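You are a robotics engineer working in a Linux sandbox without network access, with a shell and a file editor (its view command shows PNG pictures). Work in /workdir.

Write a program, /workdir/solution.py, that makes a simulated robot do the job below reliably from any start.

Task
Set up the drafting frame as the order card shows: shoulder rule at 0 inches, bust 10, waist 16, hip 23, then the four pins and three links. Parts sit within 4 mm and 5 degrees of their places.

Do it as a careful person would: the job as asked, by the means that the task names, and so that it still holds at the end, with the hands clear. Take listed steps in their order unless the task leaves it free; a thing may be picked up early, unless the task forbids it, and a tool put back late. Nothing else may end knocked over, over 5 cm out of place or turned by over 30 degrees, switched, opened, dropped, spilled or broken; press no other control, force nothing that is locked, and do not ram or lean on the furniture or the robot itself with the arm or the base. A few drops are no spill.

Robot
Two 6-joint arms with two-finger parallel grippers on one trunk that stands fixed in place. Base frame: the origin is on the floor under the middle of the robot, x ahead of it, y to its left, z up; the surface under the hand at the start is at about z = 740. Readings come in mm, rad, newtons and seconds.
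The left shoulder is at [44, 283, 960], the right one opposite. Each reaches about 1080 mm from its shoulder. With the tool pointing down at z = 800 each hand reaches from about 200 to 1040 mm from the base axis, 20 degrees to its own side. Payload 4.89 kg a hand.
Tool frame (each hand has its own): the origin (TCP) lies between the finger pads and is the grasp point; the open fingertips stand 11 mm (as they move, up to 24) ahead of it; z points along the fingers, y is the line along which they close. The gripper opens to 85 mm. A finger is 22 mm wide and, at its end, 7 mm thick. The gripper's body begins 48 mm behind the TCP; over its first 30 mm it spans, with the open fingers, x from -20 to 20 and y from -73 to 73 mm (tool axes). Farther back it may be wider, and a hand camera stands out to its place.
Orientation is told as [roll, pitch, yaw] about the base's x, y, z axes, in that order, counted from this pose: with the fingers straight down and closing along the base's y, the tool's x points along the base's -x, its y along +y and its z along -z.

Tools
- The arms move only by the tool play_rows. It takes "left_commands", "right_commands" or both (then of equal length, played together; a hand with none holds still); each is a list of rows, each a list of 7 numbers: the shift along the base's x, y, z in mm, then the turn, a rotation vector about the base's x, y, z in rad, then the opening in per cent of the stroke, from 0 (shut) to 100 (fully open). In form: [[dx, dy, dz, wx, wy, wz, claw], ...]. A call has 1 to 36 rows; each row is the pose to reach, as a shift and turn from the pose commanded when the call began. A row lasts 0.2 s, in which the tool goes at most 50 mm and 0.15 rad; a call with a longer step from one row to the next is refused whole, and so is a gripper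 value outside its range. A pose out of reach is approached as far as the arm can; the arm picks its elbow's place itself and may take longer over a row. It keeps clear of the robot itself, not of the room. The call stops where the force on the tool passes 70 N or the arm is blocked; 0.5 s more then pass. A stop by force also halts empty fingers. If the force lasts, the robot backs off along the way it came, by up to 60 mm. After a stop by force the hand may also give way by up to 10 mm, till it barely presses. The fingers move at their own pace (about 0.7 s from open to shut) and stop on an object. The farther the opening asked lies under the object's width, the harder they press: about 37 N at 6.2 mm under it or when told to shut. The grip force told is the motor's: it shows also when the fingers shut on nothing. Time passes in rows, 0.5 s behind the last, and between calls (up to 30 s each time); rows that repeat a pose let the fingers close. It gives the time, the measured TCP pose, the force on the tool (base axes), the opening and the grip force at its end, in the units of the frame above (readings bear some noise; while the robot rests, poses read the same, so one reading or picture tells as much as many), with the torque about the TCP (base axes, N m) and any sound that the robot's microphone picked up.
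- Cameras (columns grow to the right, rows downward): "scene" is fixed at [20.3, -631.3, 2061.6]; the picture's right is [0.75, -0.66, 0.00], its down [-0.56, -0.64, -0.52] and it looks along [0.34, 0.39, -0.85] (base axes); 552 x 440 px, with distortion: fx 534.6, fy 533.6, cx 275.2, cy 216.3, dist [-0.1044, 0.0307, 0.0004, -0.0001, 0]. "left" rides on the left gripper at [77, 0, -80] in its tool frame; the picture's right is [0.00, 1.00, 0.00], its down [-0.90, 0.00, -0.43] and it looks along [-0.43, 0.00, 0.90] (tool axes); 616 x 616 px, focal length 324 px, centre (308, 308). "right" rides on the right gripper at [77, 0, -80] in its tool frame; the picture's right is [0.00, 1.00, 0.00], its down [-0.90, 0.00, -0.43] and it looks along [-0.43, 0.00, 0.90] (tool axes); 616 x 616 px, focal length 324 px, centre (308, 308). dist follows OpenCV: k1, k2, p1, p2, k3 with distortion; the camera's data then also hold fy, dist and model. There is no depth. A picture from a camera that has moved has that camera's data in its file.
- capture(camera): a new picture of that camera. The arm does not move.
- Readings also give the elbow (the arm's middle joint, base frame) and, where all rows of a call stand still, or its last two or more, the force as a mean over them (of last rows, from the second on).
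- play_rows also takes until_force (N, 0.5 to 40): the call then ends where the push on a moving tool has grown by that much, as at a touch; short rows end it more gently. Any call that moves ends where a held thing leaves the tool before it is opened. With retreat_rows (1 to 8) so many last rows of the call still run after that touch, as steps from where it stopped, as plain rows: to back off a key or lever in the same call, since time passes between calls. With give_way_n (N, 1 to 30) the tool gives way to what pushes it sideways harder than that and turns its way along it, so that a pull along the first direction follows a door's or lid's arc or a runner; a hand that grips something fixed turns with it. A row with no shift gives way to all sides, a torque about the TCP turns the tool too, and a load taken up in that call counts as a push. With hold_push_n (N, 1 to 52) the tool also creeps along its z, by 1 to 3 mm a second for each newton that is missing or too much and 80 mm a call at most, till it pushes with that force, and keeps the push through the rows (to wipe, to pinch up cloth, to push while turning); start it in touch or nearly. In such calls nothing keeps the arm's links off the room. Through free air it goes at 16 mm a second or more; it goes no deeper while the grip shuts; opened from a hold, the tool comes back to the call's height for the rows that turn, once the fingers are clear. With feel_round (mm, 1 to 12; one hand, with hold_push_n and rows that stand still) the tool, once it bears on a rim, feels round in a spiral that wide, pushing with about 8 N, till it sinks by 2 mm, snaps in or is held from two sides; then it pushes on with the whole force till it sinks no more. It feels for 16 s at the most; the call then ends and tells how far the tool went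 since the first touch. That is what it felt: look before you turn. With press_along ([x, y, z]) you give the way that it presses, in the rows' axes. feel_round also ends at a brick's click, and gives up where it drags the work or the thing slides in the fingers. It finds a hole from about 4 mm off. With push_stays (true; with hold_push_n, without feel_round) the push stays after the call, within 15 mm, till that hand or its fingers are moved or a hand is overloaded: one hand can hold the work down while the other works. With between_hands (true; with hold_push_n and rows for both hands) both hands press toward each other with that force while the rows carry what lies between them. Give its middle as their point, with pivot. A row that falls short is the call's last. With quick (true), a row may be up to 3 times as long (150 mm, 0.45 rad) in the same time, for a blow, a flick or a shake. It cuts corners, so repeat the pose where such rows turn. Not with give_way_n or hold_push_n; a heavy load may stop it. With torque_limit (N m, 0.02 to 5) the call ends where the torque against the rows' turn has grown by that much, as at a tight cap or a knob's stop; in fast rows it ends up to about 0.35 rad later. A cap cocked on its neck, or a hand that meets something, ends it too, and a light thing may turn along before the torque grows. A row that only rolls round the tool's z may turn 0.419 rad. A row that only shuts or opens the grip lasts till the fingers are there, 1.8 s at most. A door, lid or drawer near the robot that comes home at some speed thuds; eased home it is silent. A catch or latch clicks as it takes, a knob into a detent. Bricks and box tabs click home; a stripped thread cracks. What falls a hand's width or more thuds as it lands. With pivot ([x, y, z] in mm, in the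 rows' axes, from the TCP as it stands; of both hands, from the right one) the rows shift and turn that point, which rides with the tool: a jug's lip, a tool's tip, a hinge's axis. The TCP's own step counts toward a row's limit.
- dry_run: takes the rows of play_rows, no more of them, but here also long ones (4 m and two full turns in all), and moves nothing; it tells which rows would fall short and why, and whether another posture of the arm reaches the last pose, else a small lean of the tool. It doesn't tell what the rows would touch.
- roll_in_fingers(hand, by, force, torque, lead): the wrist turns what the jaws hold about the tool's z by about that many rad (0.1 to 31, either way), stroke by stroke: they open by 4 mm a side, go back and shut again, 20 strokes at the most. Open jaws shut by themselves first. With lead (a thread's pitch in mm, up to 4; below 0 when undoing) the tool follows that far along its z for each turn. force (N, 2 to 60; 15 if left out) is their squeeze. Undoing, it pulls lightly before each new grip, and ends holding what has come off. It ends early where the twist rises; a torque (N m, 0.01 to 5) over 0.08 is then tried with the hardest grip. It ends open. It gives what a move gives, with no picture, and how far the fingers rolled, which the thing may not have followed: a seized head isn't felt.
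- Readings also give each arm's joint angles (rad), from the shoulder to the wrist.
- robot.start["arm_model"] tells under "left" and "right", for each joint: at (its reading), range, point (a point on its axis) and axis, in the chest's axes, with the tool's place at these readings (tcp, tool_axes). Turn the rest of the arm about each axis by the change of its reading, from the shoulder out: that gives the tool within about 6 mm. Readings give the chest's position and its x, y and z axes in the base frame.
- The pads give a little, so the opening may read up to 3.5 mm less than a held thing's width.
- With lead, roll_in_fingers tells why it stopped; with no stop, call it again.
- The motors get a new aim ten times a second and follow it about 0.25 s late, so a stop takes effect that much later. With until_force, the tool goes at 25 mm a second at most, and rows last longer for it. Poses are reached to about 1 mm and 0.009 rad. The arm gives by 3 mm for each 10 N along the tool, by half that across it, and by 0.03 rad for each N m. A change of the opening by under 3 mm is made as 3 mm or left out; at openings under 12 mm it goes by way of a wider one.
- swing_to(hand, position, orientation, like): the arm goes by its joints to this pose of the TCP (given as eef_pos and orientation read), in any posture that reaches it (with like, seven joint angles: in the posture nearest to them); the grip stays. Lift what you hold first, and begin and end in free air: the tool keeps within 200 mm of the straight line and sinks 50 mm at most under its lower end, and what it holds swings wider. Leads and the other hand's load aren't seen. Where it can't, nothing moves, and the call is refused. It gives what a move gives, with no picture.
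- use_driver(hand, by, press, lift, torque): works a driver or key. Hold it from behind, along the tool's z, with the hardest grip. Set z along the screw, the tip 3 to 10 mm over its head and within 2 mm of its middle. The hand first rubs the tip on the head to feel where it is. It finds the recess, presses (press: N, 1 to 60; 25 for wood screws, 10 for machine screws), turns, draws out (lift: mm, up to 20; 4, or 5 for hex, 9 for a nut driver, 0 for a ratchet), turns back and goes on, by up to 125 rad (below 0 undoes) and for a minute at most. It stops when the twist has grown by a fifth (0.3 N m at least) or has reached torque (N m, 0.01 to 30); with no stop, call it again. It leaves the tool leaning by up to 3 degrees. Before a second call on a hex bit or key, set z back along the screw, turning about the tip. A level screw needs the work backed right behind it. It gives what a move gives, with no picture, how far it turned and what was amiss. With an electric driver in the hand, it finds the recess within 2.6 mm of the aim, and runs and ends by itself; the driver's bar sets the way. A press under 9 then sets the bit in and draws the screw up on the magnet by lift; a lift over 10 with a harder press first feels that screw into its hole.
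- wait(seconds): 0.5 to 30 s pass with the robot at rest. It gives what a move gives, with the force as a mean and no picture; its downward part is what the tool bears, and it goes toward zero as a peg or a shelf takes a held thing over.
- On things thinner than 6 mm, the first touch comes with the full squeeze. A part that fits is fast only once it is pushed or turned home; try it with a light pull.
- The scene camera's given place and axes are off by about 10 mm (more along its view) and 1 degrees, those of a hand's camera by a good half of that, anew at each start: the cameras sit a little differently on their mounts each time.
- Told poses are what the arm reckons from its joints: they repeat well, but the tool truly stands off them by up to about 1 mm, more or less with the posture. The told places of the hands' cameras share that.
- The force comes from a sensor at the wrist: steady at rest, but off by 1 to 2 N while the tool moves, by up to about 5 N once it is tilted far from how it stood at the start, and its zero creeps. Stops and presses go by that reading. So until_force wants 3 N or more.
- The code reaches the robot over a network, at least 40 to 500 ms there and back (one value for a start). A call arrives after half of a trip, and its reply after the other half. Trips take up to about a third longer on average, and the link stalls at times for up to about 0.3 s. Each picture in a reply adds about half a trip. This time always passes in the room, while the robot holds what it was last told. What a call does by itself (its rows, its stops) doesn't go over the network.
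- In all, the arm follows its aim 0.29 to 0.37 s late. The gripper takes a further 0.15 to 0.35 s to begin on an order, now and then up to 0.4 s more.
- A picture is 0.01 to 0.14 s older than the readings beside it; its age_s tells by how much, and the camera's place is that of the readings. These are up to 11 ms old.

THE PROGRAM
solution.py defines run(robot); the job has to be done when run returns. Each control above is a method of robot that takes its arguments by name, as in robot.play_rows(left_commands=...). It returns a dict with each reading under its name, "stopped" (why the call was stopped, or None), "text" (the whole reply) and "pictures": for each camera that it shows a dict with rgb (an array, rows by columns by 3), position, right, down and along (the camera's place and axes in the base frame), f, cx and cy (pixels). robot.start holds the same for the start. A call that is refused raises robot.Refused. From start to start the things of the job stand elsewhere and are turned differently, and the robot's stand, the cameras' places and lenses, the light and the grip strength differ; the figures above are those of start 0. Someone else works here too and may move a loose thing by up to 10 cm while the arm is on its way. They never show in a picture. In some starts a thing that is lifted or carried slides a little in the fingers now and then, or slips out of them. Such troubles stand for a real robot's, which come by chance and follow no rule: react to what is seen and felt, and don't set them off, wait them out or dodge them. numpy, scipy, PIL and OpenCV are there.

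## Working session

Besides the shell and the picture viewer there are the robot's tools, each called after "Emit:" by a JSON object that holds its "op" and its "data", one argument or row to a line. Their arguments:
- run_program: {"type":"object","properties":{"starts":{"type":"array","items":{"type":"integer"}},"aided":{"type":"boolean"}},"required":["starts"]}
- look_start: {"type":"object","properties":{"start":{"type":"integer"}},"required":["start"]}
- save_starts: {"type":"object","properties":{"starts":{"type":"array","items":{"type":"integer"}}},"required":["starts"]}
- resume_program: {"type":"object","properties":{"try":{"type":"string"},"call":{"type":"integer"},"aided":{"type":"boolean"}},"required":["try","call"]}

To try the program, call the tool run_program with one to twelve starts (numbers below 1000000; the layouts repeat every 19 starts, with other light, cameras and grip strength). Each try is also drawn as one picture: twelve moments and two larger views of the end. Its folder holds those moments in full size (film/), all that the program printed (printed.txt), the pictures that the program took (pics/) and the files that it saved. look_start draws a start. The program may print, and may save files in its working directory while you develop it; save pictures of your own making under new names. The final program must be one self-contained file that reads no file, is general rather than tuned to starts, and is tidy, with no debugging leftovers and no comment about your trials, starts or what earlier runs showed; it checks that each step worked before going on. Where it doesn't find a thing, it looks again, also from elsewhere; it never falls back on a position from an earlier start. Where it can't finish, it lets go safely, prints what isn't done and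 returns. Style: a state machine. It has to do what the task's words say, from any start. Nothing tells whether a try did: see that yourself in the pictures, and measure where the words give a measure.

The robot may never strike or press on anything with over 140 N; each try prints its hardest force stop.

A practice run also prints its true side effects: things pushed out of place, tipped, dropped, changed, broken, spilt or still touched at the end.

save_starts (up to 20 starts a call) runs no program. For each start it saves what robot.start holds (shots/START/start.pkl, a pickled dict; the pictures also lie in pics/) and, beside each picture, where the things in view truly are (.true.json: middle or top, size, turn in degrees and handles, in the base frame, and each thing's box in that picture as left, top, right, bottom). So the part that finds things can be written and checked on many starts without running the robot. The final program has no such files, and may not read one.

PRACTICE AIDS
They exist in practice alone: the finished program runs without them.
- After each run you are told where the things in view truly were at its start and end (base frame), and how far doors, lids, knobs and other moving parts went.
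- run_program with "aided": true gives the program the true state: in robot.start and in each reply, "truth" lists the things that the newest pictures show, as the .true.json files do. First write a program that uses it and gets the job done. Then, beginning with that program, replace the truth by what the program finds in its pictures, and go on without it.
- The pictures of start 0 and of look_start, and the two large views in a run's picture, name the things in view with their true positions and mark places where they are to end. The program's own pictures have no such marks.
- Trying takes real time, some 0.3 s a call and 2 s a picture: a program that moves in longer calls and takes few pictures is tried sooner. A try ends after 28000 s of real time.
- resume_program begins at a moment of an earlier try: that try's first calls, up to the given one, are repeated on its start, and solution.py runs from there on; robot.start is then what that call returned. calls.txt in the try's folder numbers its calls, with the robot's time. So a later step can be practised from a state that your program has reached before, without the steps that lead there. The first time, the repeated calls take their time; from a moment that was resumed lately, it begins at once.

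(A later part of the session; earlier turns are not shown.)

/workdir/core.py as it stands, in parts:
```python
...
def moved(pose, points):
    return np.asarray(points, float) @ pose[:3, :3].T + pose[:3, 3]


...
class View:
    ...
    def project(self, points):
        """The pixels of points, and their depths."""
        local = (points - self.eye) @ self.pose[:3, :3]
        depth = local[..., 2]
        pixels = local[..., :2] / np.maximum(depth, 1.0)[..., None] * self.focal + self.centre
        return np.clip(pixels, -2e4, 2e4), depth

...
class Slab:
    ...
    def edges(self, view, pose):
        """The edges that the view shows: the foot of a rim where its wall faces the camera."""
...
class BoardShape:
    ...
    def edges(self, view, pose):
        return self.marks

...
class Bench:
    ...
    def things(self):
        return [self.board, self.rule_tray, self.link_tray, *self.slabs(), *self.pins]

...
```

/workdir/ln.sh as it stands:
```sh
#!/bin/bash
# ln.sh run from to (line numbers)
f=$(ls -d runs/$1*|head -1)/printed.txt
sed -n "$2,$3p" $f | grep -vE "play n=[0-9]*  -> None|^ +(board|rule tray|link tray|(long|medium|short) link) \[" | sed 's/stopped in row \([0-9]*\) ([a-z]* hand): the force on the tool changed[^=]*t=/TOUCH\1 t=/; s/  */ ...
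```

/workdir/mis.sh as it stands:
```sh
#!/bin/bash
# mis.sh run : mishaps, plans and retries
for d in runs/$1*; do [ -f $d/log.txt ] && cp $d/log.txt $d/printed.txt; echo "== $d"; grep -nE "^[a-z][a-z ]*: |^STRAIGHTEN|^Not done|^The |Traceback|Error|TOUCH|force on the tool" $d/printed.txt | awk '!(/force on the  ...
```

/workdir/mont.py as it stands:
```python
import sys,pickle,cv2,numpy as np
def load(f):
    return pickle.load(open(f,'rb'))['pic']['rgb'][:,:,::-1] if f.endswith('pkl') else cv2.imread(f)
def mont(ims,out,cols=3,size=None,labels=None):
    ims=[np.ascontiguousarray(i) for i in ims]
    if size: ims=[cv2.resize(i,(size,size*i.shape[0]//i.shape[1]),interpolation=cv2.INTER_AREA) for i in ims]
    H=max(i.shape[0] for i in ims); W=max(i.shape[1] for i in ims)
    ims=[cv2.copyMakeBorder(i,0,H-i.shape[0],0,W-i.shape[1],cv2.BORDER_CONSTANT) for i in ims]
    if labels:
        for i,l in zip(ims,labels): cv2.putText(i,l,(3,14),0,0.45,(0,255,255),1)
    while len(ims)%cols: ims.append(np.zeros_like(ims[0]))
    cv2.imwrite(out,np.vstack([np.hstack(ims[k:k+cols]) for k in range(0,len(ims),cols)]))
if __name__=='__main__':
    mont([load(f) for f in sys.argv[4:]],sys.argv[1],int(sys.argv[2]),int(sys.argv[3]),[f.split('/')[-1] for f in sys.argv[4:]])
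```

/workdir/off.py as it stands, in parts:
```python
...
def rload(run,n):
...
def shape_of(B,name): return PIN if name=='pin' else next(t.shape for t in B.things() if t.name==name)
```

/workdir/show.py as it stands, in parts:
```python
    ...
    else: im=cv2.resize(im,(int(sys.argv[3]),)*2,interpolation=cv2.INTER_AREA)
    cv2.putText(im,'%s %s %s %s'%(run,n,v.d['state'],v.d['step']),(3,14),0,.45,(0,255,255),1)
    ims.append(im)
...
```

Emit:
{"op": "run_program", "data": {
  "starts": [20,21,22,28,30,31,32,35,36,41,48,50],
  "aided": true
}}

```text
start 20: the program ran to its end; ended at 275 s after 141 calls; force stops 0; side effects: none; picture: runs/011_start20/film.png
truly, at the start (base frame, mm): drafting board middle [671.0, 61.0, 754.0], turned -89.0 degrees; white shoulder rule middle [668.0, 502.0, 757.0], turned -90.0 degrees; width pin middle [528.0, -457.0, 768.0], turned 91.0 degrees; yellow bust rule middle [661.0, 661.0, 755.0], turned 74.0 degrees; width pin middle [624.0, -539.0, 748.0], turned 7.0 degrees; green waist rule middle [668.0, 440.0, 757.0], turned -90.0 degrees; width pin middle [802.0, -574.0, 761.0], turned 76.0 degrees; blue hip rule middle [668.0, 564.0, 757.0], turned -90.0 degrees; width pin middle [708.0, -454.0, 768.0], turned 91.0 degrees; long link middle [646.0, -309.0, 760.0], turned 1.0 degrees; short link middle [659.0, -370.0, 760.0], turned 180.0 degrees; medium link middle [648.0, -409.0, 760.0], turned 1.0 degrees; link board middle [647.0, -387.0, 748.0], turned -89.0 degrees
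truly, at the end (base frame, mm): drafting board middle [671.0, 61.0, 754.0], turned -89.0 degrees; white shoulder rule middle [674.0, 352.0, 759.0], turned -90.0 degrees; width pin middle [528.0, -457.0, 768.0], turned 91.0 degrees; yellow bust rule middle [678.0, 100.0, 759.0], turned -89.0 degrees; width pin middle [624.0, -539.0, 748.0], turned 7.0 degrees; green waist rule middle [669.0, 389.0, 759.0], turned -91.0 degrees; width pin middle [802.0, -574.0, 761.0], turned 76.0 degrees; blue hip rule middle [668.0, 564.0, 757.0], turned -90.0 degrees; width pin middle [708.0, -454.0, 768.0], turned 91.0 degrees; long link middle [646.0, -309.0, 760.0], turned 1.0 degrees; short link middle [659.0, -370.0, 760.0], turned 180.0 degrees; medium link middle [648.0, -409.0, 760.0], turned 1.0 degrees; rule board middle [668.0, 533.0, 746.0], turned -90.0 degrees; link board middle [647.0, -387.0, 748.0], turned -89.0 degrees
waist rule: (left hand): the held thing left the tool
waist rule: there is no way to take it to its place
waist rule: there is no way to take it to its place
waist rule: there is no way to take it to its place
waist rule: there is no way to take it to its place
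waist rule: there is no way to take it to its place
waist rule: there is no way to take it to its place
waist rule: there is no way to take it to its place
waist rule: there is no way to take it to its place
waist rule: there is no way to take it to its place
waist rule: there is no way to take it to its place
waist rule: there is no way to take it to its place
waist rule: there is no way to take it to its place
Not done: waist rule, hip rule, shoulder pin, bust pin, waist pin, hip pin, long link, med

start 21: the program ran to its end; ended at 879 s after 465 calls; force stops 0; side effects: none; picture: runs/011_start21/film.png
truly, at the start (base frame, mm): drafting board middle [611.0, 59.0, 754.0], turned -87.0 degrees; white shoulder rule middle [618.0, 502.0, 757.0], turned -90.0 degrees; width pin middle [410.0, -461.0, 748.0], turned -91.0 degrees; yellow bust rule middle [618.0, 626.0, 757.0], turned -90.0 degrees; width pin middle [554.0, -510.0, 761.0], turned -4.0 degrees; green waist rule middle [618.0, 440.0, 757.0], turned -90.0 degrees; width pin middle [624.0, -511.0, 761.0], turned -105.0 degrees; blue hip rule middle [618.0, 564.0, 757.0], turned -90.0 degrees; width pin middle [666.0, -465.0, 768.0], turned 91.0 degrees; long link middle [603.0, -320.0, 760.0], turned 1.0 degrees; short link middle [604.0, -370.0, 760.0], turned 1.0 degrees; medium link middle [605.0, -420.0, 760.0], turned 1.0 degrees; link board middle [605.0, -398.0, 748.0], turned -89.0 degrees; rule board middle [618.0, 533.0, 746.0], turned -90.0 degrees; order card middle [960.0, 65.0, 873.0], turned -99.0 degrees
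truly, at the end (base frame, mm): drafting board middle [611.0, 59.0, 754.0], turned -87.0 degrees; white shoulder rule middle [605.0, 351.0, 759.0], turned -87.0 degrees; width pin middle [699.0, -52.0, 776.0], turned -124.0 degrees; yellow bust rule middle [617.0, 98.0, 759.0], turned -87.0 degrees; width pin middle [742.0, 103.0, 776.0], turned 116.0 degrees; green waist rule middle [624.0, -56.0, 759.0], turned -88.0 degrees; width pin middle [768.0, 121.0, 769.0], turned -103.0 degrees; blue hip rule middle [631.0, -233.0, 759.0], turned -88.0 degrees; width pin middle [680.0, 355.0, 776.0], turned 152.0 degrees; long link middle [603.0, -320.0, 760.0], turned 1.0 degrees; short link middle [604.0, -370.0, 760.0], turned 1.0 degrees; medium link middle [605.0, -420.0, 760.0], turned 1.0 degrees; rule board middle [618.0, 533.0, 746.0], turned -90.0 degrees; link board middle [605.0, -398.0, 748.0], turned -89.0 degrees
solution.py:2091: UserWarning: Gimbal lock detected. Setting third angle to zero since it is not possible to uniquely determine all angles.
  try: after(self, r, time.process_time() - t, *a)
waist rule: the fingers did not close on it
bust pin: (right hand): the held thing left the tool
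hip pin: there is no way to take it to its place
hip pin: there is no way to take it to its place
hip pin: there is no way to take it to its place
hip pin: there is no way to take it to its place
hip pin: there is no way to take it to its place
hip pin: there is no way to take it to its place
hip pin: there is no way to take it to its place
hip pin: there is no way to take it to its place
hip pin: there is no way to take it to its place
hip pin: there is no way to take it to its place
hip pin: it is no longer where it was
hip pin: there is no way to take it to its place
hip pin: there is no way to take it to its place
Not done: hip pin, long link, medium link, short link

start 22: the program ran to its end; ended at 578 s after 343 calls; force stops 0; side effects: none; picture: runs/011_start22/film.png
truly, at the start (base frame, mm): drafting board middle [707.0, 0.0, 754.0], turned -89.0 degrees; white shoulder rule middle [724.0, 451.0, 757.0], turned -89.0 degrees; width pin middle [577.0, -591.0, 748.0], turned 1.0 degrees; yellow bust rule middle [698.0, 597.0, 757.0], turned 84.0 degrees; width pin middle [640.0, -521.0, 768.0], turned 90.0 degrees; green waist rule middle [725.0, 389.0, 757.0], turned -89.0 degrees; width pin middle [732.0, -591.0, 761.0], turned 12.0 degrees; blue hip rule middle [722.0, 513.0, 757.0], turned -89.0 degrees; width pin middle [814.0, -588.0, 748.0], turned -179.0 degrees; long link middle [700.0, -375.0, 760.0], turned 0.0 degrees; short link middle [700.0, -425.0, 760.0], turned 0.0 degrees; medium link middle [700.0, -475.0, 760.0], turned 0.0 degrees; link board middle [700.0, -453.0, 748.0], turned -90.0 degrees; rule board middle [723.0, 482.0, 746.0], turned -89.0 degrees; order card middle [1038.0, 52.0, 873.0],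 turned -87.0 degrees
truly, at the end (base frame, mm): drafting board middle [707.0, 0.0, 754.0], turned -89.0 degrees; white shoulder rule middle [709.0, 291.0, 759.0], turned -89.0 degrees; yellow bust rule middle [714.0, 37.0, 759.0], turned -89.0 degrees; width pin middle [839.0, 39.0, 776.0], turned 135.0 degrees; green waist rule middle [716.0, -114.0, 759.0], turned -89.0 degrees; width pin middle [784.0, 292.0, 776.0], turned 90.0 degrees; blue hip rule middle [720.0, -291.0, 759.0], turned -89.0 degrees; long link middle [812.0, 165.0, 778.0], turned 102.0 degrees; short link middle [815.0, -37.0, 787.0], turned -107.0 degrees; medium link middle [831.0, -200.0, 778.0], turned -65.0 degrees
short link: it is no longer where it was
The drafting frame is set up.

start 28: the program ran to its end; ended at 511 s after 293 calls; force stops 0; side effects: none; picture: runs/011_start28/film.png
truly, at the start (base frame, mm): drafting board middle [766.0, 13.0, 754.0], turned -90.0 degrees; white shoulder rule middle [768.0, 452.0, 757.0], turned -90.0 degrees; width pin middle [630.0, -521.0, 768.0], turned 90.0 degrees; yellow bust rule middle [768.0, 576.0, 757.0], turned -90.0 degrees; width pin middle [690.0, -521.0, 768.0], turned 90.0 degrees; green waist rule middle [768.0, 390.0, 757.0], turned -90.0 degrees; width pin middle [761.0, -561.0, 761.0], turned -142.0 degrees; blue hip rule middle [768.0, 514.0, 757.0], turned -90.0 degrees; width pin middle [899.0, -560.0, 761.0], turned 7.0 degrees; long link middle [777.0, -369.0, 760.0], turned -7.0 degrees; short link middle [750.0, -425.0, 760.0], turned 0.0 degrees; medium link middle [750.0, -475.0, 760.0], turned 0.0 degrees; link board middle [750.0, -453.0, 748.0], turned -90.0 degrees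; rule board middle [768.0, 483.0, 746.0], turned -90.0 degrees
truly, at the end (base frame, mm): drafting board middle [766.0, 13.0, 754.0], turned -90.0 degrees; white shoulder rule middle [774.0, 305.0, 759.0], turned -90.0 degrees; width pin middle [899.0, 52.0, 776.0], turned 134.0 degrees; yellow bust rule middle [773.0, 51.0, 759.0], turned -90.0 degrees; width pin middle [849.0, 304.0, 776.0], turned 150.0 degrees; green waist rule middle [773.0, -101.0, 759.0], turned -90.0 degrees; blue hip rule middle [772.0, -278.0, 759.0], turned -90.0 degrees; long link middle [874.0, 178.0, 778.0], turned 101.0 degrees; short link middle [873.0, -25.0, 787.0], turned -109.0 degrees; medium link middle [886.0, -190.0, 778.0], turned -67.0 degrees
The drafting frame is set up.

start 30: the program ran to its end; ended at 700 s after 339 calls; force stops 0; side effects: none; picture: runs/011_start30/film.png
truly, at the start (base frame, mm): drafting board middle [810.0, -104.0, 754.0], turned -89.0 degrees; white shoulder rule middle [834.0, 349.0, 757.0], turned -90.0 degrees; width pin middle [680.0, -621.0, 768.0], turned 90.0 degrees; yellow bust rule middle [833.0, 473.0, 757.0], turned -90.0 degrees; width pin middle [721.0, -702.0, 748.0], turned 3.0 degrees; green waist rule middle [834.0, 287.0, 757.0], turned -90.0 degrees; width pin middle [768.0, -660.0, 761.0], turned -98.0 degrees; blue hip rule middle [833.0, 411.0, 757.0], turned -90.0 degrees; width pin middle [860.0, -621.0, 768.0], turned 90.0 degrees; long link middle [800.0, -475.0, 760.0], turned 0.0 degrees; short link middle [800.0, -525.0, 760.0], turned 0.0 degrees; medium link middle [800.0, -575.0, 760.0], turned 0.0 degrees; link board middle [800.0, -553.0, 748.0], turned -90.0 degrees
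truly, at the end (base frame, mm): drafting board middle [810.0, -104.0, 754.0], turned -89.0 degrees; white shoulder rule middle [813.0, 188.0, 759.0], turned -89.0 degrees; yellow bust rule middle [817.0, -66.0, 759.0], turned -89.0 degrees; width pin middle [974.0, -393.0, 776.0], turned -117.0 degrees; green waist rule middle [819.0, -217.0, 759.0], turned -89.0 degrees; blue hip rule middle [822.0, -396.0, 759.0], turned -89.0 degrees; width pin middle [888.0, 189.0, 776.0], turned 166.0 degrees; long link middle [915.0, 62.0, 778.0], turned 102.0 degrees; short link middle [919.0, -140.0, 787.0], turned -107.0 degrees; medium link middle [934.0, -305.0, 778.0], turned -66.0 degrees
bust pin: it is no longer where it was
The drafting frame is set up.

start 31: the program ran to its end; ended at 571 s after 343 calls; force stops 0; side effects: none; picture: runs/011_start31/film.png
truly, at the start (base frame, mm): drafting board middle [717.0, 48.0, 754.0], turned -90.0 degrees; white shoulder rule middle [706.0, 488.0, 757.0], turned -89.0 degrees; width pin middle [582.0, -545.0, 748.0], turned -3.0 degrees; yellow bust rule middle [691.0, 609.0, 757.0], turned 96.0 degrees; width pin middle [660.0, -478.0, 768.0], turned 89.0 degrees; green waist rule middle [707.0, 426.0, 757.0], turned -89.0 degrees; width pin middle [708.0, -548.0, 748.0], turned -2.0 degrees; blue hip rule middle [706.0, 550.0, 757.0], turned -89.0 degrees; width pin middle [780.0, -481.0, 768.0], turned 89.0 degrees; long link middle [723.0, -334.0, 760.0], turned -1.0 degrees; short link middle [722.0, -384.0, 760.0], turned -1.0 degrees; medium link middle [721.0, -434.0, 760.0], turned -1.0 degrees; link board middle [721.0, -412.0, 748.0], turned -91.0 degrees
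truly, at the end (base frame, mm): drafting board middle [717.0, 48.0, 754.0], turned -90.0 degrees; white shoulder rule middle [727.0, 340.0, 759.0], turned -90.0 degrees; yellow bust rule middle [725.0, 87.0, 759.0], turned -90.0 degrees; width pin middle [802.0, 340.0, 776.0], turned 144.0 degrees; green waist rule middle [724.0, -66.0, 759.0], turned -90.0 degrees; blue hip rule middle [724.0, -243.0, 759.0], turned -90.0 degrees; width pin middle [851.0, 88.0, 776.0], turned 134.0 degrees; long link middle [826.0, 213.0, 778.0], turned 101.0 degrees; short link middle [825.0, 11.0, 787.0], turned 72.0 degrees; medium link middle [837.0, -155.0, 778.0], turned -67.0 degrees; rule board middle [706.0, 519.0, 746.0], turned -89.0 degrees
waist rule: the fingers did not close on it
The drafting frame is set up.

start 32: the program ran to its end; ended at 1009 s after 550 calls; force stops 0; side effects: none; picture: runs/011_start32/film.png
truly, at the start (base frame, mm): drafting board middle [755.0, -94.0, 754.0], turned -91.0 degrees; white shoulder rule middle [768.0, 352.0, 757.0], turned -90.0 degrees; width pin middle [646.0, -632.0, 768.0], turned 94.0 degrees; yellow bust rule middle [738.0, 504.0, 755.0], turned -83.0 degrees; width pin middle [705.0, -628.0, 768.0], turned 94.0 degrees; green waist rule middle [768.0, 290.0, 757.0], turned -90.0 degrees; width pin middle [758.0, -708.0, 748.0], turned -171.0 degrees; blue hip rule middle [768.0, 414.0, 757.0], turned -90.0 degrees; width pin middle [825.0, -619.0, 768.0], turned 94.0 degrees; long link middle [787.0, -483.0, 760.0], turned -174.0 degrees; short link middle [759.0, -528.0, 760.0], turned 4.0 degrees; medium link middle [762.0, -578.0, 760.0], turned 4.0 degrees; link board middle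 [761.0, -556.0, 748.0], turned -86.0 degrees; rule board middle [768.0, 383.0, 746.0], turned -90.0 degrees
truly, at the end (base frame, mm): drafting board middle [755.0, -94.0, 754.0], turned -91.0 degrees; white shoulder rule middle [768.0, 197.0, 759.0], turned -92.0 degrees; yellow bust rule middle [763.0, -55.0, 759.0], turned -91.0 degrees; green waist rule middle [759.0, -208.0, 759.0], turned -91.0 degrees; width pin middle [816.0, -70.0, 786.0], turned 45.0 degrees; blue hip rule middle [756.0, -385.0, 759.0], turned -91.0 degrees; width pin middle [844.0, 196.0, 776.0], turned 162.0 degrees; long link middle [787.0, -483.0, 760.0], turned -174.0 degrees; short link middle [759.0, -528.0, 760.0], turned 4.0 degrees; medium link middle [762.0, -578.0, 760.0], turned 4.0 degrees
solution.py:2091: UserWarning: Gimbal lock detected. Setting third angle to zero since it is not possible to uniquely determine all angles.
  try: after(self, r, time.process_time() - t, *a)
waist rule: (left hand): the held thing left the tool
hip rule: (right hand): the held thing left the tool
waist pin: the fingers did not close on it
hip pin: the link tray is not where it was
hip pin: (right hand): the held thing left the tool
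hip pin: (left hand): the held thing left the tool
hip pin: it sits too much askew in the fingers
hip pin: the fingers did not close on it
hip pin: the fingers did not close on it
hip pin: it was not found
hip pin: the fingers did not close on it
hip pin: it is no longer where it was
Not done: hip pin, long link, medium link, short link

start 35: the program ran to its end; ended at 509 s after 308 calls; force stops 0; side effects: none; picture: runs/011_start35/film.png
truly, at the start (base frame, mm): drafting board middle [766.0, 50.0, 754.0], turned -92.0 degrees; white shoulder rule middle [755.0, 493.0, 757.0], turned -91.0 degrees; width pin middle [640.0, -470.0, 768.0], turned 91.0 degrees; yellow bust rule middle [757.0, 617.0, 757.0], turned -91.0 degrees; width pin middle [679.0, -508.0, 761.0], turned -1.0 degrees; green waist rule middle [754.0, 431.0, 757.0], turned -91.0 degrees; width pin middle [760.0, -469.0, 768.0], turned 91.0 degrees; blue hip rule middle [756.0, 555.0, 757.0], turned -91.0 degrees; width pin middle [892.0, -552.0, 748.0], turned 1.0 degrees; long link middle [759.0, -323.0, 760.0], turned 1.0 degrees; short link middle [759.0, -373.0, 760.0], turned 1.0 degrees; medium link middle [760.0, -423.0, 760.0], turned 1.0 degrees; link board middle [759.0, -401.0, 748.0], turned -89.0 degrees; rule board middle [755.0, 524.0, 746.0], turned -91.0 degrees
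truly, at the end (base frame, mm): drafting board middle [766.0, 50.0, 754.0], turned -92.0 degrees; white shoulder rule middle [783.0, 342.0, 759.0], turned -92.0 degrees; width pin middle [900.0, 84.0, 776.0], turned 131.0 degrees; yellow bust rule middle [775.0, 88.0, 759.0], turned -92.0 degrees; width pin middle [845.0, -66.0, 776.0], turned 96.0 degrees; green waist rule middle [770.0, -64.0, 759.0], turned -92.0 degrees; blue hip rule middle [765.0, -242.0, 759.0], turned -92.0 degrees; width pin middle [916.0, -246.0, 776.0], turned -103.0 degrees; long link middle [879.0, 211.0, 778.0], turned 99.0 degrees; short link middle [873.0, 10.0, 787.0], turned -110.0 degrees; medium link middle [880.0, -157.0, 778.0], turned -69.0 degrees
The drafting frame is set up.

start 36: the program ran to its end; ended at 511 s after 297 calls; force stops 0; side effects: none; picture: runs/011_start36/film.png
truly, at the start (base frame, mm): drafting board middle [761.0, -85.0, 754.0], turned -90.0 degrees; white shoulder rule middle [768.0, 352.0, 757.0], turned -90.0 degrees; width pin middle [690.0, -657.0, 761.0], turned 53.0 degrees; yellow bust rule middle [768.0, 476.0, 757.0], turned -90.0 degrees; width pin middle [690.0, -614.0, 768.0], turned 94.0 degrees; green waist rule middle [768.0, 290.0, 757.0], turned -90.0 degrees; width pin middle [750.0, -610.0, 768.0], turned 94.0 degrees; blue hip rule middle [768.0, 414.0, 757.0], turned -90.0 degrees; width pin middle [779.0, -704.0, 748.0], turned -180.0 degrees; long link middle [740.0, -464.0, 760.0], turned 4.0 degrees; short link middle [743.0, -514.0, 760.0], turned 4.0 degrees; medium link middle [747.0, -564.0, 760.0], turned 4.0 degrees; link board middle [745.0, -542.0, 748.0], turned -86.0 degrees
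truly, at the end (base frame, mm): drafting board middle [761.0, -85.0, 754.0], turned -90.0 degrees; white shoulder rule middle [768.0, 207.0, 759.0], turned -90.0 degrees; yellow bust rule middle [769.0, -47.0, 759.0], turned -90.0 degrees; width pin middle [895.0, -47.0, 776.0], turned 135.0 degrees; green waist rule middle [769.0, -199.0, 759.0], turned -90.0 degrees; width pin middle [843.0, 208.0, 776.0], turned 165.0 degrees; blue hip rule middle [769.0, -376.0, 759.0], turned -90.0 degrees; long link middle [869.0, 79.0, 778.0], turned 101.0 degrees; short link middle [870.0, -123.0, 787.0], turned 71.0 degrees; medium link middle [882.0, -288.0, 778.0], turned -67.0 degrees
The drafting frame is set up.

start 41: the program ran to its end; ended at 520 s after 324 calls; force stops 0; side effects: none; picture: runs/011_start41/film.png
truly, at the start (base frame, mm): drafting board middle [707.0, 0.0, 754.0], turned -89.0 degrees; white shoulder rule middle [723.0, 452.0, 757.0], turned -89.0 degrees; width pin middle [577.0, -591.0, 748.0], turned 1.0 degrees; yellow bust rule middle [698.0, 597.0, 757.0], turned 84.0 degrees; width pin middle [640.0, -521.0, 768.0], turned 90.0 degrees; green waist rule middle [725.0, 390.0, 757.0], turned -89.0 degrees; width pin middle [733.0, -591.0, 761.0], turned 12.0 degrees; blue hip rule middle [722.0, 514.0, 757.0], turned -89.0 degrees; width pin middle [814.0, -587.0, 748.0], turned -179.0 degrees; long link middle [700.0, -375.0, 760.0], turned 0.0 degrees; short link middle [700.0, -425.0, 760.0], turned 0.0 degrees; medium link middle [700.0, -475.0, 760.0], turned 0.0 degrees; link board middle [700.0, -453.0, 748.0], turned -90.0 degrees
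truly, at the end (base frame, mm): drafting board middle [707.0, 0.0, 754.0], turned -89.0 degrees; white shoulder rule middle [709.0, 292.0, 759.0], turned -89.0 degrees; yellow bust rule middle [714.0, 38.0, 759.0], turned -89.0 degrees; width pin middle [839.0, 40.0, 776.0], turned 135.0 degrees; green waist rule middle [717.0, -114.0, 759.0], turned -89.0 degrees; width pin middle [784.0, 293.0, 776.0], turned 89.0 degrees; blue hip rule middle [720.0, -292.0, 759.0], turned -89.0 degrees; long link middle [811.0, 167.0, 778.0], turned 102.0 degrees; short link middle [816.0, -36.0, 787.0], turned 73.0 degrees; medium link middle [831.0, -201.0, 778.0], turned -66.0 degrees
The drafting frame is set up.

start 48: the program ran to its end; ended at 849 s after 422 calls; force stops 0; side effects: none; picture: runs/011_start48/film.png
truly, at the start (base frame, mm): drafting board middle [670.0, 17.0, 754.0], turned -90.0 degrees; white shoulder rule middle [668.0, 452.0, 757.0], turned -90.0 degrees; width pin middle [463.0, -495.0, 748.0], turned 84.0 degrees; yellow bust rule middle [668.0, 576.0, 757.0], turned -90.0 degrees; width pin middle [621.0, -595.0, 748.0], turned -179.0 degrees; green waist rule middle [668.0, 390.0, 757.0], turned -90.0 degrees; width pin middle [680.0, -515.0, 768.0], turned 87.0 degrees; blue hip rule middle [668.0, 514.0, 757.0], turned -90.0 degrees; width pin middle [740.0, -517.0, 768.0], turned 87.0 degrees; long link middle [687.0, -369.0, 760.0], turned -3.0 degrees; short link middle [684.0, -419.0, 760.0], turned -3.0 degrees; medium link middle [682.0, -469.0, 760.0], turned -3.0 degrees; link board middle [683.0, -447.0, 748.0], turned -93.0 degrees; rule board middle [668.0, 483.0, 746.0], turned -90.0 degrees
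truly, at the end (base frame, mm): drafting board middle [670.0, 17.0, 754.0], turned -90.0 degrees; white shoulder rule middle [678.0, 309.0, 759.0], turned -90.0 degrees; yellow bust rule middle [677.0, 55.0, 759.0], turned -90.0 degrees; green waist rule middle [677.0, -97.0, 759.0], turned -90.0 degrees; width pin middle [752.0, 309.0, 776.0], turned 147.0 degrees; blue hip rule middle [677.0, -275.0, 759.0], turned -90.0 degrees; width pin middle [802.0, 56.0, 776.0], turned -94.0 degrees; long link middle [778.0, 182.0, 778.0], turned 101.0 degrees; short link middle [777.0, -20.0, 787.0], turned 72.0 degrees; medium link middle [790.0, -185.0, 778.0], turned -67.0 degrees; rule board middle [668.0, 483.0, 746.0], turned -90.0 degrees; link board middle [683.0, -447.0, 748.0], turned -93.0 degrees
solution.py:2091: UserWarning: Gimbal lock detected. Setting third angle to zero since it is not possible to uniquely determine all angles.
  try: after(self, r, time.process_time() - t, *a)
bust rule: (left hand): the held thing left the tool
shoulder pin: (right hand): the held thing left the tool
bust pin: (right hand): the held thing left the tool
bust pin: (left hand): the held thing left the tool
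hip pin: there is no way to take it to its place
hip pin: there is no way to take it to its place
medium link: (right hand): the held thing left the tool
The drafting frame is set up.

start 50: the program ran to its end; ended at 666 s after 339 calls; force stops 0; side effects: none; picture: runs/011_start50/film.png
truly, at the start (base frame, mm): drafting board middle [717.0, 48.0, 754.0], turned -90.0 degrees; white shoulder rule middle [706.0, 488.0, 757.0], turned -89.0 degrees; width pin middle [582.0, -545.0, 748.0], turned -3.0 degrees; yellow bust rule middle [691.0, 609.0, 757.0], turned 96.0 degrees; width pin middle [660.0, -478.0, 768.0], turned 89.0 degrees; green waist rule middle [707.0, 426.0, 757.0], turned -89.0 degrees; width pin middle [708.0, -548.0, 748.0], turned -2.0 degrees; blue hip rule middle [706.0, 550.0, 757.0], turned -89.0 degrees; width pin middle [780.0, -481.0, 768.0], turned 89.0 degrees; long link middle [723.0, -334.0, 760.0], turned -1.0 degrees; short link middle [722.0, -384.0, 760.0], turned -1.0 degrees; medium link middle [721.0, -434.0, 760.0], turned -1.0 degrees; link board middle [721.0, -412.0, 748.0], turned -91.0 degrees; rule board middle [706.0, 519.0, 746.0], turned -89.0 degrees
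truly, at the end (base frame, mm): drafting board middle [717.0, 48.0, 754.0], turned -90.0 degrees; white shoulder rule middle [726.0, 340.0, 759.0], turned -91.0 degrees; width pin middle [875.0, -244.0, 776.0], turned -135.0 degrees; yellow bust rule middle [725.0, 86.0, 759.0], turned -90.0 degrees; width pin middle [851.0, 86.0, 776.0], turned 134.0 degrees; green waist rule middle [724.0, -67.0, 759.0], turned -90.0 degrees; blue hip rule middle [724.0, -244.0, 759.0], turned -90.0 degrees; width pin middle [801.0, 339.0, 776.0], turned 150.0 degrees; long link middle [826.0, 213.0, 778.0], turned 101.0 degrees; short link middle [825.0, 10.0, 787.0], turned 72.0 degrees; medium link middle [837.0, -155.0, 778.0], turned -67.0 degrees; rule board middle [706.0, 519.0, 746.0], turned -89.0 degrees
waist pin: the fingers met something on the way down
The drafting frame is set up.
```

```bash
cd /workdir; N=3 ./mis.sh 011 > /dev/null; grep -n "left the tool\|no way" runs/011_start20/printed.txt | head -3 | cut -c1-80;  grep -n "left the tool\|no way\|no longer\|not close" runs/011_start21/printed.txt | cut -c1-80 | head -8; W=200 ./ln.sh 011_start20 108 150
```

```text
122:    play n=19  -> stopped in row 7 (left hand): the held thing left the tool
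123:waist rule: stopped in row 7 (left hand): the held thing left the tool; the 
133:waist rule: there is no way to take it to its place
123:waist rule: the fingers did not close on it
282:    play n=25  -> stopped in row 25 (right hand): the held thing left the to
283:bust pin: stopped in row 25 (right hand): the held thing left the tool; the 
485:hip pin: there is no way to take it to its place
551:hip pin: there is no way to take it to its place
597:hip pin: there is no way to take it to its place
633:hip pin: there is no way to take it to its place
699:hip pin: there is no way to take it to its place
 plan 0.0s waist rule cost 0.5 left grip [-68.8 0 19.8] r[180 0 180] gap 48 pick [668.1 439.9 757.7] r[0 0 0] place [681.1 -52.9 760.2] r[0 0 1] entry 15.0
APPROACH waist rule t=131
 [view 30 left]
 refit waist rule [668.2 440.3 757 ] r[-0.1 0 0 ] hole:73/1.00 near end:14/1.00 side:170/1.00 T [668, 440, 757] turn -90.0 tilt 0
 refit waist rule [668.1 440.3 757.2] r[0 0 0] hole:72/1.00 near end:14/1.00 side:170/1.00 T [668, 440, 757] turn -90.0 tilt 0
 refit waist rule [668.1 440.3 757.2] r[0 0 0] hole:72/1.00 near end:14/1.00 side:170/1.00 T [668, 440, 757] turn -90.0 tilt 0
GRASP waist rule t=134
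 play n=11 {'until_force': 6} -> None t=139 tcp [599.3 440.1 776.9] err [-0.1 -0.2 -0.1] [-2 -2 -2] F [0.2 -0.3 0.5] gap 48.1
 [view 31 left]
 held [0.1 0.4 0.1] r[0.2 -0.1 0.2] | world [667.7 440.2 782.9] r[0.1 -0.1 0.1] | hole:28/1.00 near end:14/1.00 side:88/1.00 1/1.00 T [668, 440, 783] turn -90.0 tilt 0
CARRY waist rule t=144
 play n=19 -> stopped in row 7 (left hand): the held thing left the tool; the commanded pose is now the measured one t=146 tcp [603.4 290 807.2] err [-8.9 344.1 2.2] [10 -2 -4] F [0.1 -0.1 0.4] gap 0.
waist rule: stopped in row 7 (left hand): the held thing left the tool; the commanded pose is now the measured one
RECOVER waist rule t=146
FIND waist rule t=150
 [view 32 left]
 [view 33 left]
 update 2.9s
 waist rule [669.1 388.2 759.1] r[-0.1 0 -1 ] T [669, 389, 759] turn -91.0 tilt 0
 hip rule [667.9 563.4 757.4] r[0 0 0] T [668, 564, 757] turn -90.0 tilt 0
PLAN waist rule t=155
 plan 0.1s waist rule None
waist rule: there is no way to take it to its place
RECOVER waist rule t=155
FIND waist rule t=159
 [view 34 left]
 [view 35 left]
 update 3.5s
 waist rule [669.1 388.2 759.4] r[0 0 -1] T [669, 389, 759] turn -91.0 tilt 0
 hip rule [668 564 757] r[0 0.1 0 ] T [668, 564, 757] turn -90.0 tilt 0
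PLAN waist rule t=164
 plan 0.1s waist rule None
waist rule: there is no way to take it to its place
RECOVER waist rule t=164
FIND waist rule t=169
 [view 36 left]
 [view 37 left]
 update 3.1s
 waist rule [669 388.3 759.6] r[0 0 -1] T [669, 389, 759] turn -91.0 tilt 0
 hip rule [667.9 564 757 ] r[0 0.1 0 ] T [668, 564, 757] turn -90.0 tilt 0
```

```bash
cd /workdir && W=200 ./ln.sh 011_start21 474 500; echo ======; grep -n "^hip pin: " runs/011_start32/printed.txt | cut -c1-70; RAW=1 python3 show.py 011_start20 3 500 32 33 011_start21:86
```

```text
 update 0.1s
 update 0.5s
 pin [768.1 129 762.7] r[4 90 161.2] [-0.92 0.39 0 ] T [768, 121, 769] turn -103.0 tilt 130
PLAN hip pin t=431
 plan 0.1s pin None
hip pin: there is no way to take it to its place
RECOVER hip pin t=431
FIND hip pin t=433
 [view 88 right]
 [view 89 right]
 update 0.0s
 update 0.6s
 [view 90 right]
 [view 91 right]
 update 0.2s
======
467:hip pin: the link tray is not where it was
496:hip pin: stopped in row 7 (right hand): the held thing left the to
550:hip pin: stopped in row 22 (left hand): the held thing left the to
638:hip pin: it sits too much askew in the fingers
722:hip pin: the fingers did not close on it
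805:hip pin: the fingers did not close on it
968:hip pin: it was not found
1051:hip pin: the fingers did not close on it
1130:hip pin: it is no longer where it was
```

View /workdir/tmp/m.png

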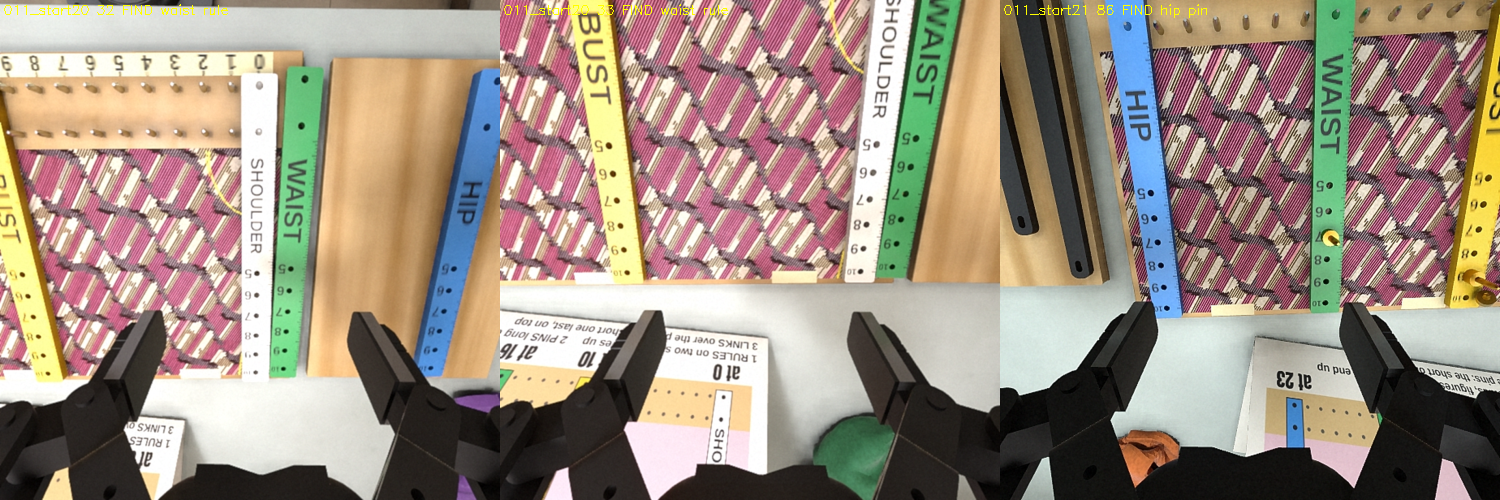

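```bash
cd /workdir && W=190 ./ln.sh 011_start32 455 470; W=190 ./ln.sh 011_start32 486 730 | grep -v "link \[\|update\|misfit\|site \["
```

```text
 [view 82 right]
 held [0.1 0 0.1] r[0.3 0 0.2] | world [757.7 -700.6 775 ] r[178.3 -89.9 -79.1] | collar:26/1.00 inner:41/0.98 shaft:14/1.00 tip:9/1.00 1/0.99 T [758, -708, 774] turn -171.0 tilt 90
CARRY hip pin t=375
ALIGN hip pin t=384
 [view 83 right]
 held [0.2 -0.1 0.1] r[0.2 -0.1 0.2] | world [766.1 -622.1 783 ] r[0 -0.2 -101.4] | collar:26/1.00 inner:41/1.00 shaft:14/1.00 tip:9/1.00 1/1.00 T [766, -622, 790] turn -73.0 tilt 0
 site [-1.3 -1 0.1] r[0 0 0] far end:13/0.92 hole:23/0.26 side:127/0.43
 misfit [1.26 5.66] [-1 0.8 5.7] r[0 -0.2 -0.1]
 [view 84 right]
 held [0.2 -0.1 0.1] r[0.2 -0.2 0.2] | world [765.5 -623 776.8] r[0 -0.3 -101.3] | collar:27/1.00 inner:41/1.00 shaft:14/1.00 tip:9/1.00 1/1.00 T [765, -623, 784] turn -73.0 tilt 0
 site EXC far end:12/1.00 hole:20/0.25 side:127/0.33
hip pin: the link tray is not where it was
RECOVER hip pin t=385
 play n=26 {'until_force': 5} -> TOUCH8 t=397 tcp [759.9 -713.5 769.7] err [0.3 0.3 78 ] [1 2 -5] F [0.3 -0.1 2.1] gap 16.0
FIND hip pin t=402
 refit pin [757.6 -700.7 747.6] r[170.3 90 89.5] collar:46/0.98 inner:34/0.85 shaft:13/1.00 tip:8/1.00 T [759, -710, 748] turn -171.0 tilt 90
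GRASP hip pin t=415
 play n=11 {'until_force': 6} -> None t=419 tcp [759.5 -713.3 768.2] err [-0.2 0.3 0.5] [3 1 2] F [0.3 0 1 ] gap 32.5
 [view 88 right]
 held [-0.9 -0.1 0.6] r[-0.1 0.1 0 ] | world [757.6 -700.8 773.4] r[179.5 -89.9 -80.3] | collar:26/1.00 inner:41/0.95 shaft:16/1.00 tip:8/0.62 1/0.89 T [759, -710, 774] turn -170.0 tilt 90
CARRY hip pin t=422
 play n=37 -> stopped in row 7 (right hand): the held thing left the tool; the commanded pose is now the measured one t=432 tcp [761.7 -644.4 806.8] err [-0.2 0.3 13.3] [-2 0 -2] F [0.3 -0.2
hip pin: stopped in row 7 (right hand): the held thing left the tool; the commanded pose is now the measured one
RECOVER hip pin t=432
FIND hip pin t=435
 [view 89 right]
 [view 90 right]
 pin [755.1 -616.3 765 ] r[3.1 90 142.4] [-0.76 0.65 0 ] T [749, -611, 764] turn -131.0 tilt 90
PLAN hip pin t=441
 plan 4.6s pin cost 18.1 right grip [-18.5 0 -7 ] r[180 -90 0] gap 24 pick [755.1 -616.3 765 ] r[0 90 139.2] place [720.7 -296.5 762.7] r[-178.5 90 0 ] entry 0.0
APPROACH hip pin t=441
 [view 91 right]
 refit pin [755 -616.7 764.7] r[2 90 141.5] collar:43/0.81 inner:29/0.90 shaft:39/1.00 tip:19/0.63 T [749, -611, 764] turn -131.0 tilt 90
GRASP hip pin t=449
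 play n=11 {'until_force': 6} -> None t=453 tcp [760.6 -620.7 782.6] err [0.3 0.5 -0.6] [-2 -2 2] F [0.1 0.4 0.9] gap 23.9
 [view 92 right]
 held [-0.5 0.2 0 ] r[0.2 -0.2 0 ] | world [754.8 -616.2 790.4] r[-0.9 89.9 138.5] | collar:14/0.43 inner:31/0.45 shaft:48/1.00 tip:24/1.00 4/0.96 T [749, -611, 790] turn -130.0 tilt 90
CARRY hip pin t=456
ALIGN hip pin t=460
 [view 93 right]
 held [-0.7 0.1 -0.2] r[0.2 -0.3 0 ] | world [721.1 -297 772.2] r[-141.9 89.6 36.6] | collar:14/0.79 inner:32/0.97 shaft:49/1.00 tip:23/0.87 1/0.91 T [713, -297, 771] turn -92.0 tilt 90
LOWER hip pin t=460
 play n=6 {'until_force': 6} -> TOUCH6 t=463 tcp [727.4 -297.2 780.4] err [0 0.2 1.2] [2 -6 -2] F [-0.1 -0.3 1.5] gap 15.6
 [view 94 right]
 held [-0.7 0 -0.2] r[0.2 -0.3 0 ] | world [720.7 -296.9 762.6] r[-153.3 89.7 25.1] | collar:14/0.86 inner:32/0.97 shaft:49/1.00 tip:23/0.87 1/0.92 T [713, -296, 762] turn -92.0 tilt 90
RELEASE hip pin t=463
VERIFY hip pin t=468
 [view 95 right]
 refit pin [720.9 -296.8 762.5] r[-151.4 89.8 26.6] collar:42/0.81 inner:29/1.00 shaft:38/0.89 tip:19/0.74 T [713, -296, 762] turn -92.0 tilt 90
PLAN hip pin t=468
 plan 2.4s pin cost 12.2 left grip [20.1 0 13 ] r[180 -60 180] gap 32 pick [720.9 -296.8 762.5] r[180 -89.8 177.9] place [813.8 -56.7 770.2] r[0 0 73.8] entry 9.0
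APPROACH hip pin t=203
 [view 96 left]
 refit pin [719.3 -296.6 761.7] r[-150.6 89.8 27.5] collar:43/0.79 inner:33/0.85 shaft:13/0.77 tip:7/0.43 T [713, -296, 762] turn -92.0 tilt 90
GRASP hip pin t=480
 play n=11 {'until_force': 6} -> None t=484 tcp [706.4 -296.4 781.8] err [0.1 -0.2 0 ] [4 5 5] F [-0.4 -0.1 -0.9] gap 32.5
 [view 97 left]
 held [-0.2 -0.3 0 ] r[-0.2 -0.3 0.2] | world [719.4 -297.3 787.4] r[-179.3 -89.8 177.5] | collar:23/1.00 inner:40/0.80 shaft:12/0.92 tip:7/1.00 1/0.93 T [713, -297, 788] turn -91.0 tilt 90
CARRY hip pin t=488
 play n=22 -> stopped in row 22 (left hand): the held thing left the tool; the commanded pose is now the measured one t=493 tcp [816.8 -36.7 802.3] err [-0.1 -0.1 0.6] [-5 1 2] F [0.4 -2 1.2
hip pin: stopped in row 22 (left hand): the held thing left the tool; the commanded pose is now the measured one
RECOVER hip pin t=493
FIND hip pin t=496
 [view 98 left]
 [view 99 left]
 [view 100 right]
 [view 101 right]
 [view 102 right]
 [view 103 right]
 [view 104 right]
 [view 105 right]
 [view 106 right]
 [view 107 right]
 [view 108 left]
 [view 109 left]
 pin [812.2 -75.5 768.8] r[-1.7 -2.1 0 ] [-0.04 0.03 1 ] T [809, -69, 785] turn 45.0 tilt 0
PLAN hip pin t=542
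 plan 0.3s pin cost 1.5 right grip [-0.6 0 21.8] r[180 15 180] gap 32 pick [812.2 -75.5 768.8] r[-2.1 1.7 90 ] place [904.7 -389.2 769.8] r[0 0 -1.3] entry 9.0
APPROACH hip pin t=536
 [view 110 right]
 refit pin [814.7 -73.3 768.9] r[-1.7 -2.1 0 ] collar:46/0.24 inner:34/0.50 shaft:17/0.41 tip:9/0.78 T [809, -69, 785] turn 45.0 tilt 0
GRASP hip pin t=552
 play n=11 {'until_force': 6} -> None t=558 tcp [814.1 -72.8 790.6] err [0.2 0.4 -0.1] [0 -2 -1] F [0.1 0 1.1] gap 31.5
 [view 111 right]
 held [-0.2 0.1 1.2] r[0.2 0 0 ] | world [814.9 -73.1 796 ] r[-2 1.7 89.9] | collar:14/0.36 inner:37/0.38 shaft:35/0.89 tip:21/0.52 19/0.66 T [814, -69, 811] turn 45.0 tilt 3
CARRY hip pin t=561
ALIGN hip pin t=566
 [view 112 right]
 held [0 0 3] r[0.2 0 0 ] | world [905.9 -388.8 791.2] r[-0.3 0 -1.1] | collar:13/0.08 inner:37/0.43 shaft:36/0.83 tip:22/0.55 19/0.59 T [909, -388, 805] turn -46.0 tilt 2
 [view 113 right]
 held [0.7 0 11 ] r[-0.1 3.7 0 ] | world [908 -388.4 793.4] r[-0.4 3.5 -1.4] | collar:13/0.00 inner:37/0.41 shaft:36/0.89 tip:23/0.52 19/0.69 T [911, -388, 800] turn -46.0 tilt 2
hip pin: it sits too much askew in the fingers
RECOVER hip pin t=570
 play n=26 {'until_force': 5} -> TOUCH9 t=577 tcp [813.9 -73.2 790.8] err [0 0.1 76.1] [4 0 1] F [0.3 0.5 2.4] gap 15.6
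FIND hip pin t=582
 [view 114 right]
 [view 115 right]
 [view 116 right]
 [view 117 right]
 [view 118 right]
 [view 119 right]
 [view 120 right]
 [view 121 right]
 [view 122 right]
 [view 123 right]
 [view 124 right]
 [view 125 right]
 [view 126 left]
 [view 127 left]
 pin [822.7 -82.6 761.3] r[-0.2 86.6 -55 ] [0.58 -0.82 0.06] T [816, -70, 786] turn 45.0 tilt 0
PLAN hip pin t=629
 plan 5.6s pin cost 19.4 right grip [-18.3 0 20 ] r[180 -90 0] gap 16 pick [822.7 -82.6 761.3] r[0 86.6 -54.8] place [718.6 -296 762.3] r[-178.6 90 0 ] entry 0.0
APPROACH hip pin t=624
 [view 128 right]
 refit pin [825.2 -81.7 761.6] r[4.4 86.6 -55.1] collar:41/0.27 inner:30/0.77 shaft:26/0.58 tip:11/0.45 T [816, -70, 786] turn 45.0 tilt 0
GRASP hip pin t=647
 play n=11 {'until_force': 6} -> None t=652 tcp [834.3 -98 780.8] err [-0.3 0 -0.2] [-1 2 3] F [0.6 0.3 1.3] gap 15.6
hip pin: the fingers did not close on it
RECOVER hip pin t=654
FIND hip pin t=657
 [view 129 right]
 [view 130 right]
```

```bash
cd /workdir && cat > crop.py <<'E'
# crop.py run cols size half_mm x,y,z n...  : crops around a world point; env OV=1 draws known things
import sys,os
from off import *
p=np.array(list(map(float,sys.argv[5].split(',')))); ims=[]; S=int(sys.argv[3])
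for n in sys.argv[6:]:
    run=sys.argv[1]
    if ':' in n: run,n=n.split(':')
    v=rload(run,int(n)); c,d=v.project(p); r=float(sys.argv[4])*v.focal/d; k=S/(2*r)
    M=np.array([[k,0,S/2-k*c[0]],[0,k,S/2-k*c[1]]]); im=cv2.warpAffine(np.ascontiguousarray(v.rgb[:,:,::-1]),M,(S,S),flags=cv2.INTER_CUBIC)
    if os.environ.get('OV'):
        L=[(t.shape,t.pose) for t in v.B.things() if t.pose is not None]
        if v.d['held'] is not None: L.append((shape_of(v.B,v.d['part']),v.d['tool']@v.d['held']))
        for s,q in L:
            for e in s.edges(v,q):
                if len(e.points):
                    for u in v.project(moved(q,e.points))[0]: cv2.circle(im,tuple(int(x) for x in np.clip(M@(*u,1),-1e4,1e4)),1,(0,255,0),-1)
    cv2.putText(im,'%s %s %s'%(run[-7:],n,v.d['state']),(3,14),0,.45,(0,255,255),1); ims.append(im)
mont(ims,'tmp/m.png',int(sys.argv[2]))
E
python3 crop.py 011_start32 4 380 45 812,-70,780 98 99 110 128; cp tmp/m.png tmp/m1.png; python3 crop.py 011_start32 2 380 60 766,-622,760 83 84; cp tmp/m.png tmp/m2.png; grep -n "^FIND\|view" runs/011_start21/printed.txt | sed -n '/FIND hip pin/,$p' | head -30 | tr '\n' ' ' | tr -s ' '; python3 crop.py 011_start21 4 380 50 768,121,769 86 87 88 89
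```

```text
441:FIND hip pin t=402 442: [view 80 right] 443: [view 81 right] 452: [view 82 right] 453: [view 83 right] 462: [view 84 right] 463: [view 85 right] 472: [view 86 right] 473: [view 87 right] 487:FIND hip pin t=433 488: [view 88 right] 489: [view 89 right] 498: [view 90 right] 499: [view 91 right] 508: [view 92 right] 509: [view 93 right] 518: [view 94 left] 519: [view 95 left] 528: [view 96 left] 529: [view 97 left] 538: [view 98 right] 539: [view 99 right] 553:FIND hip pin t=487 554: [view 100 right] 555: [view 101 right] 564: [view 102 right] 565: [view 103 right] 574: [view 104 right] 575: [view 105 right] 584: [view 106 left] 
```

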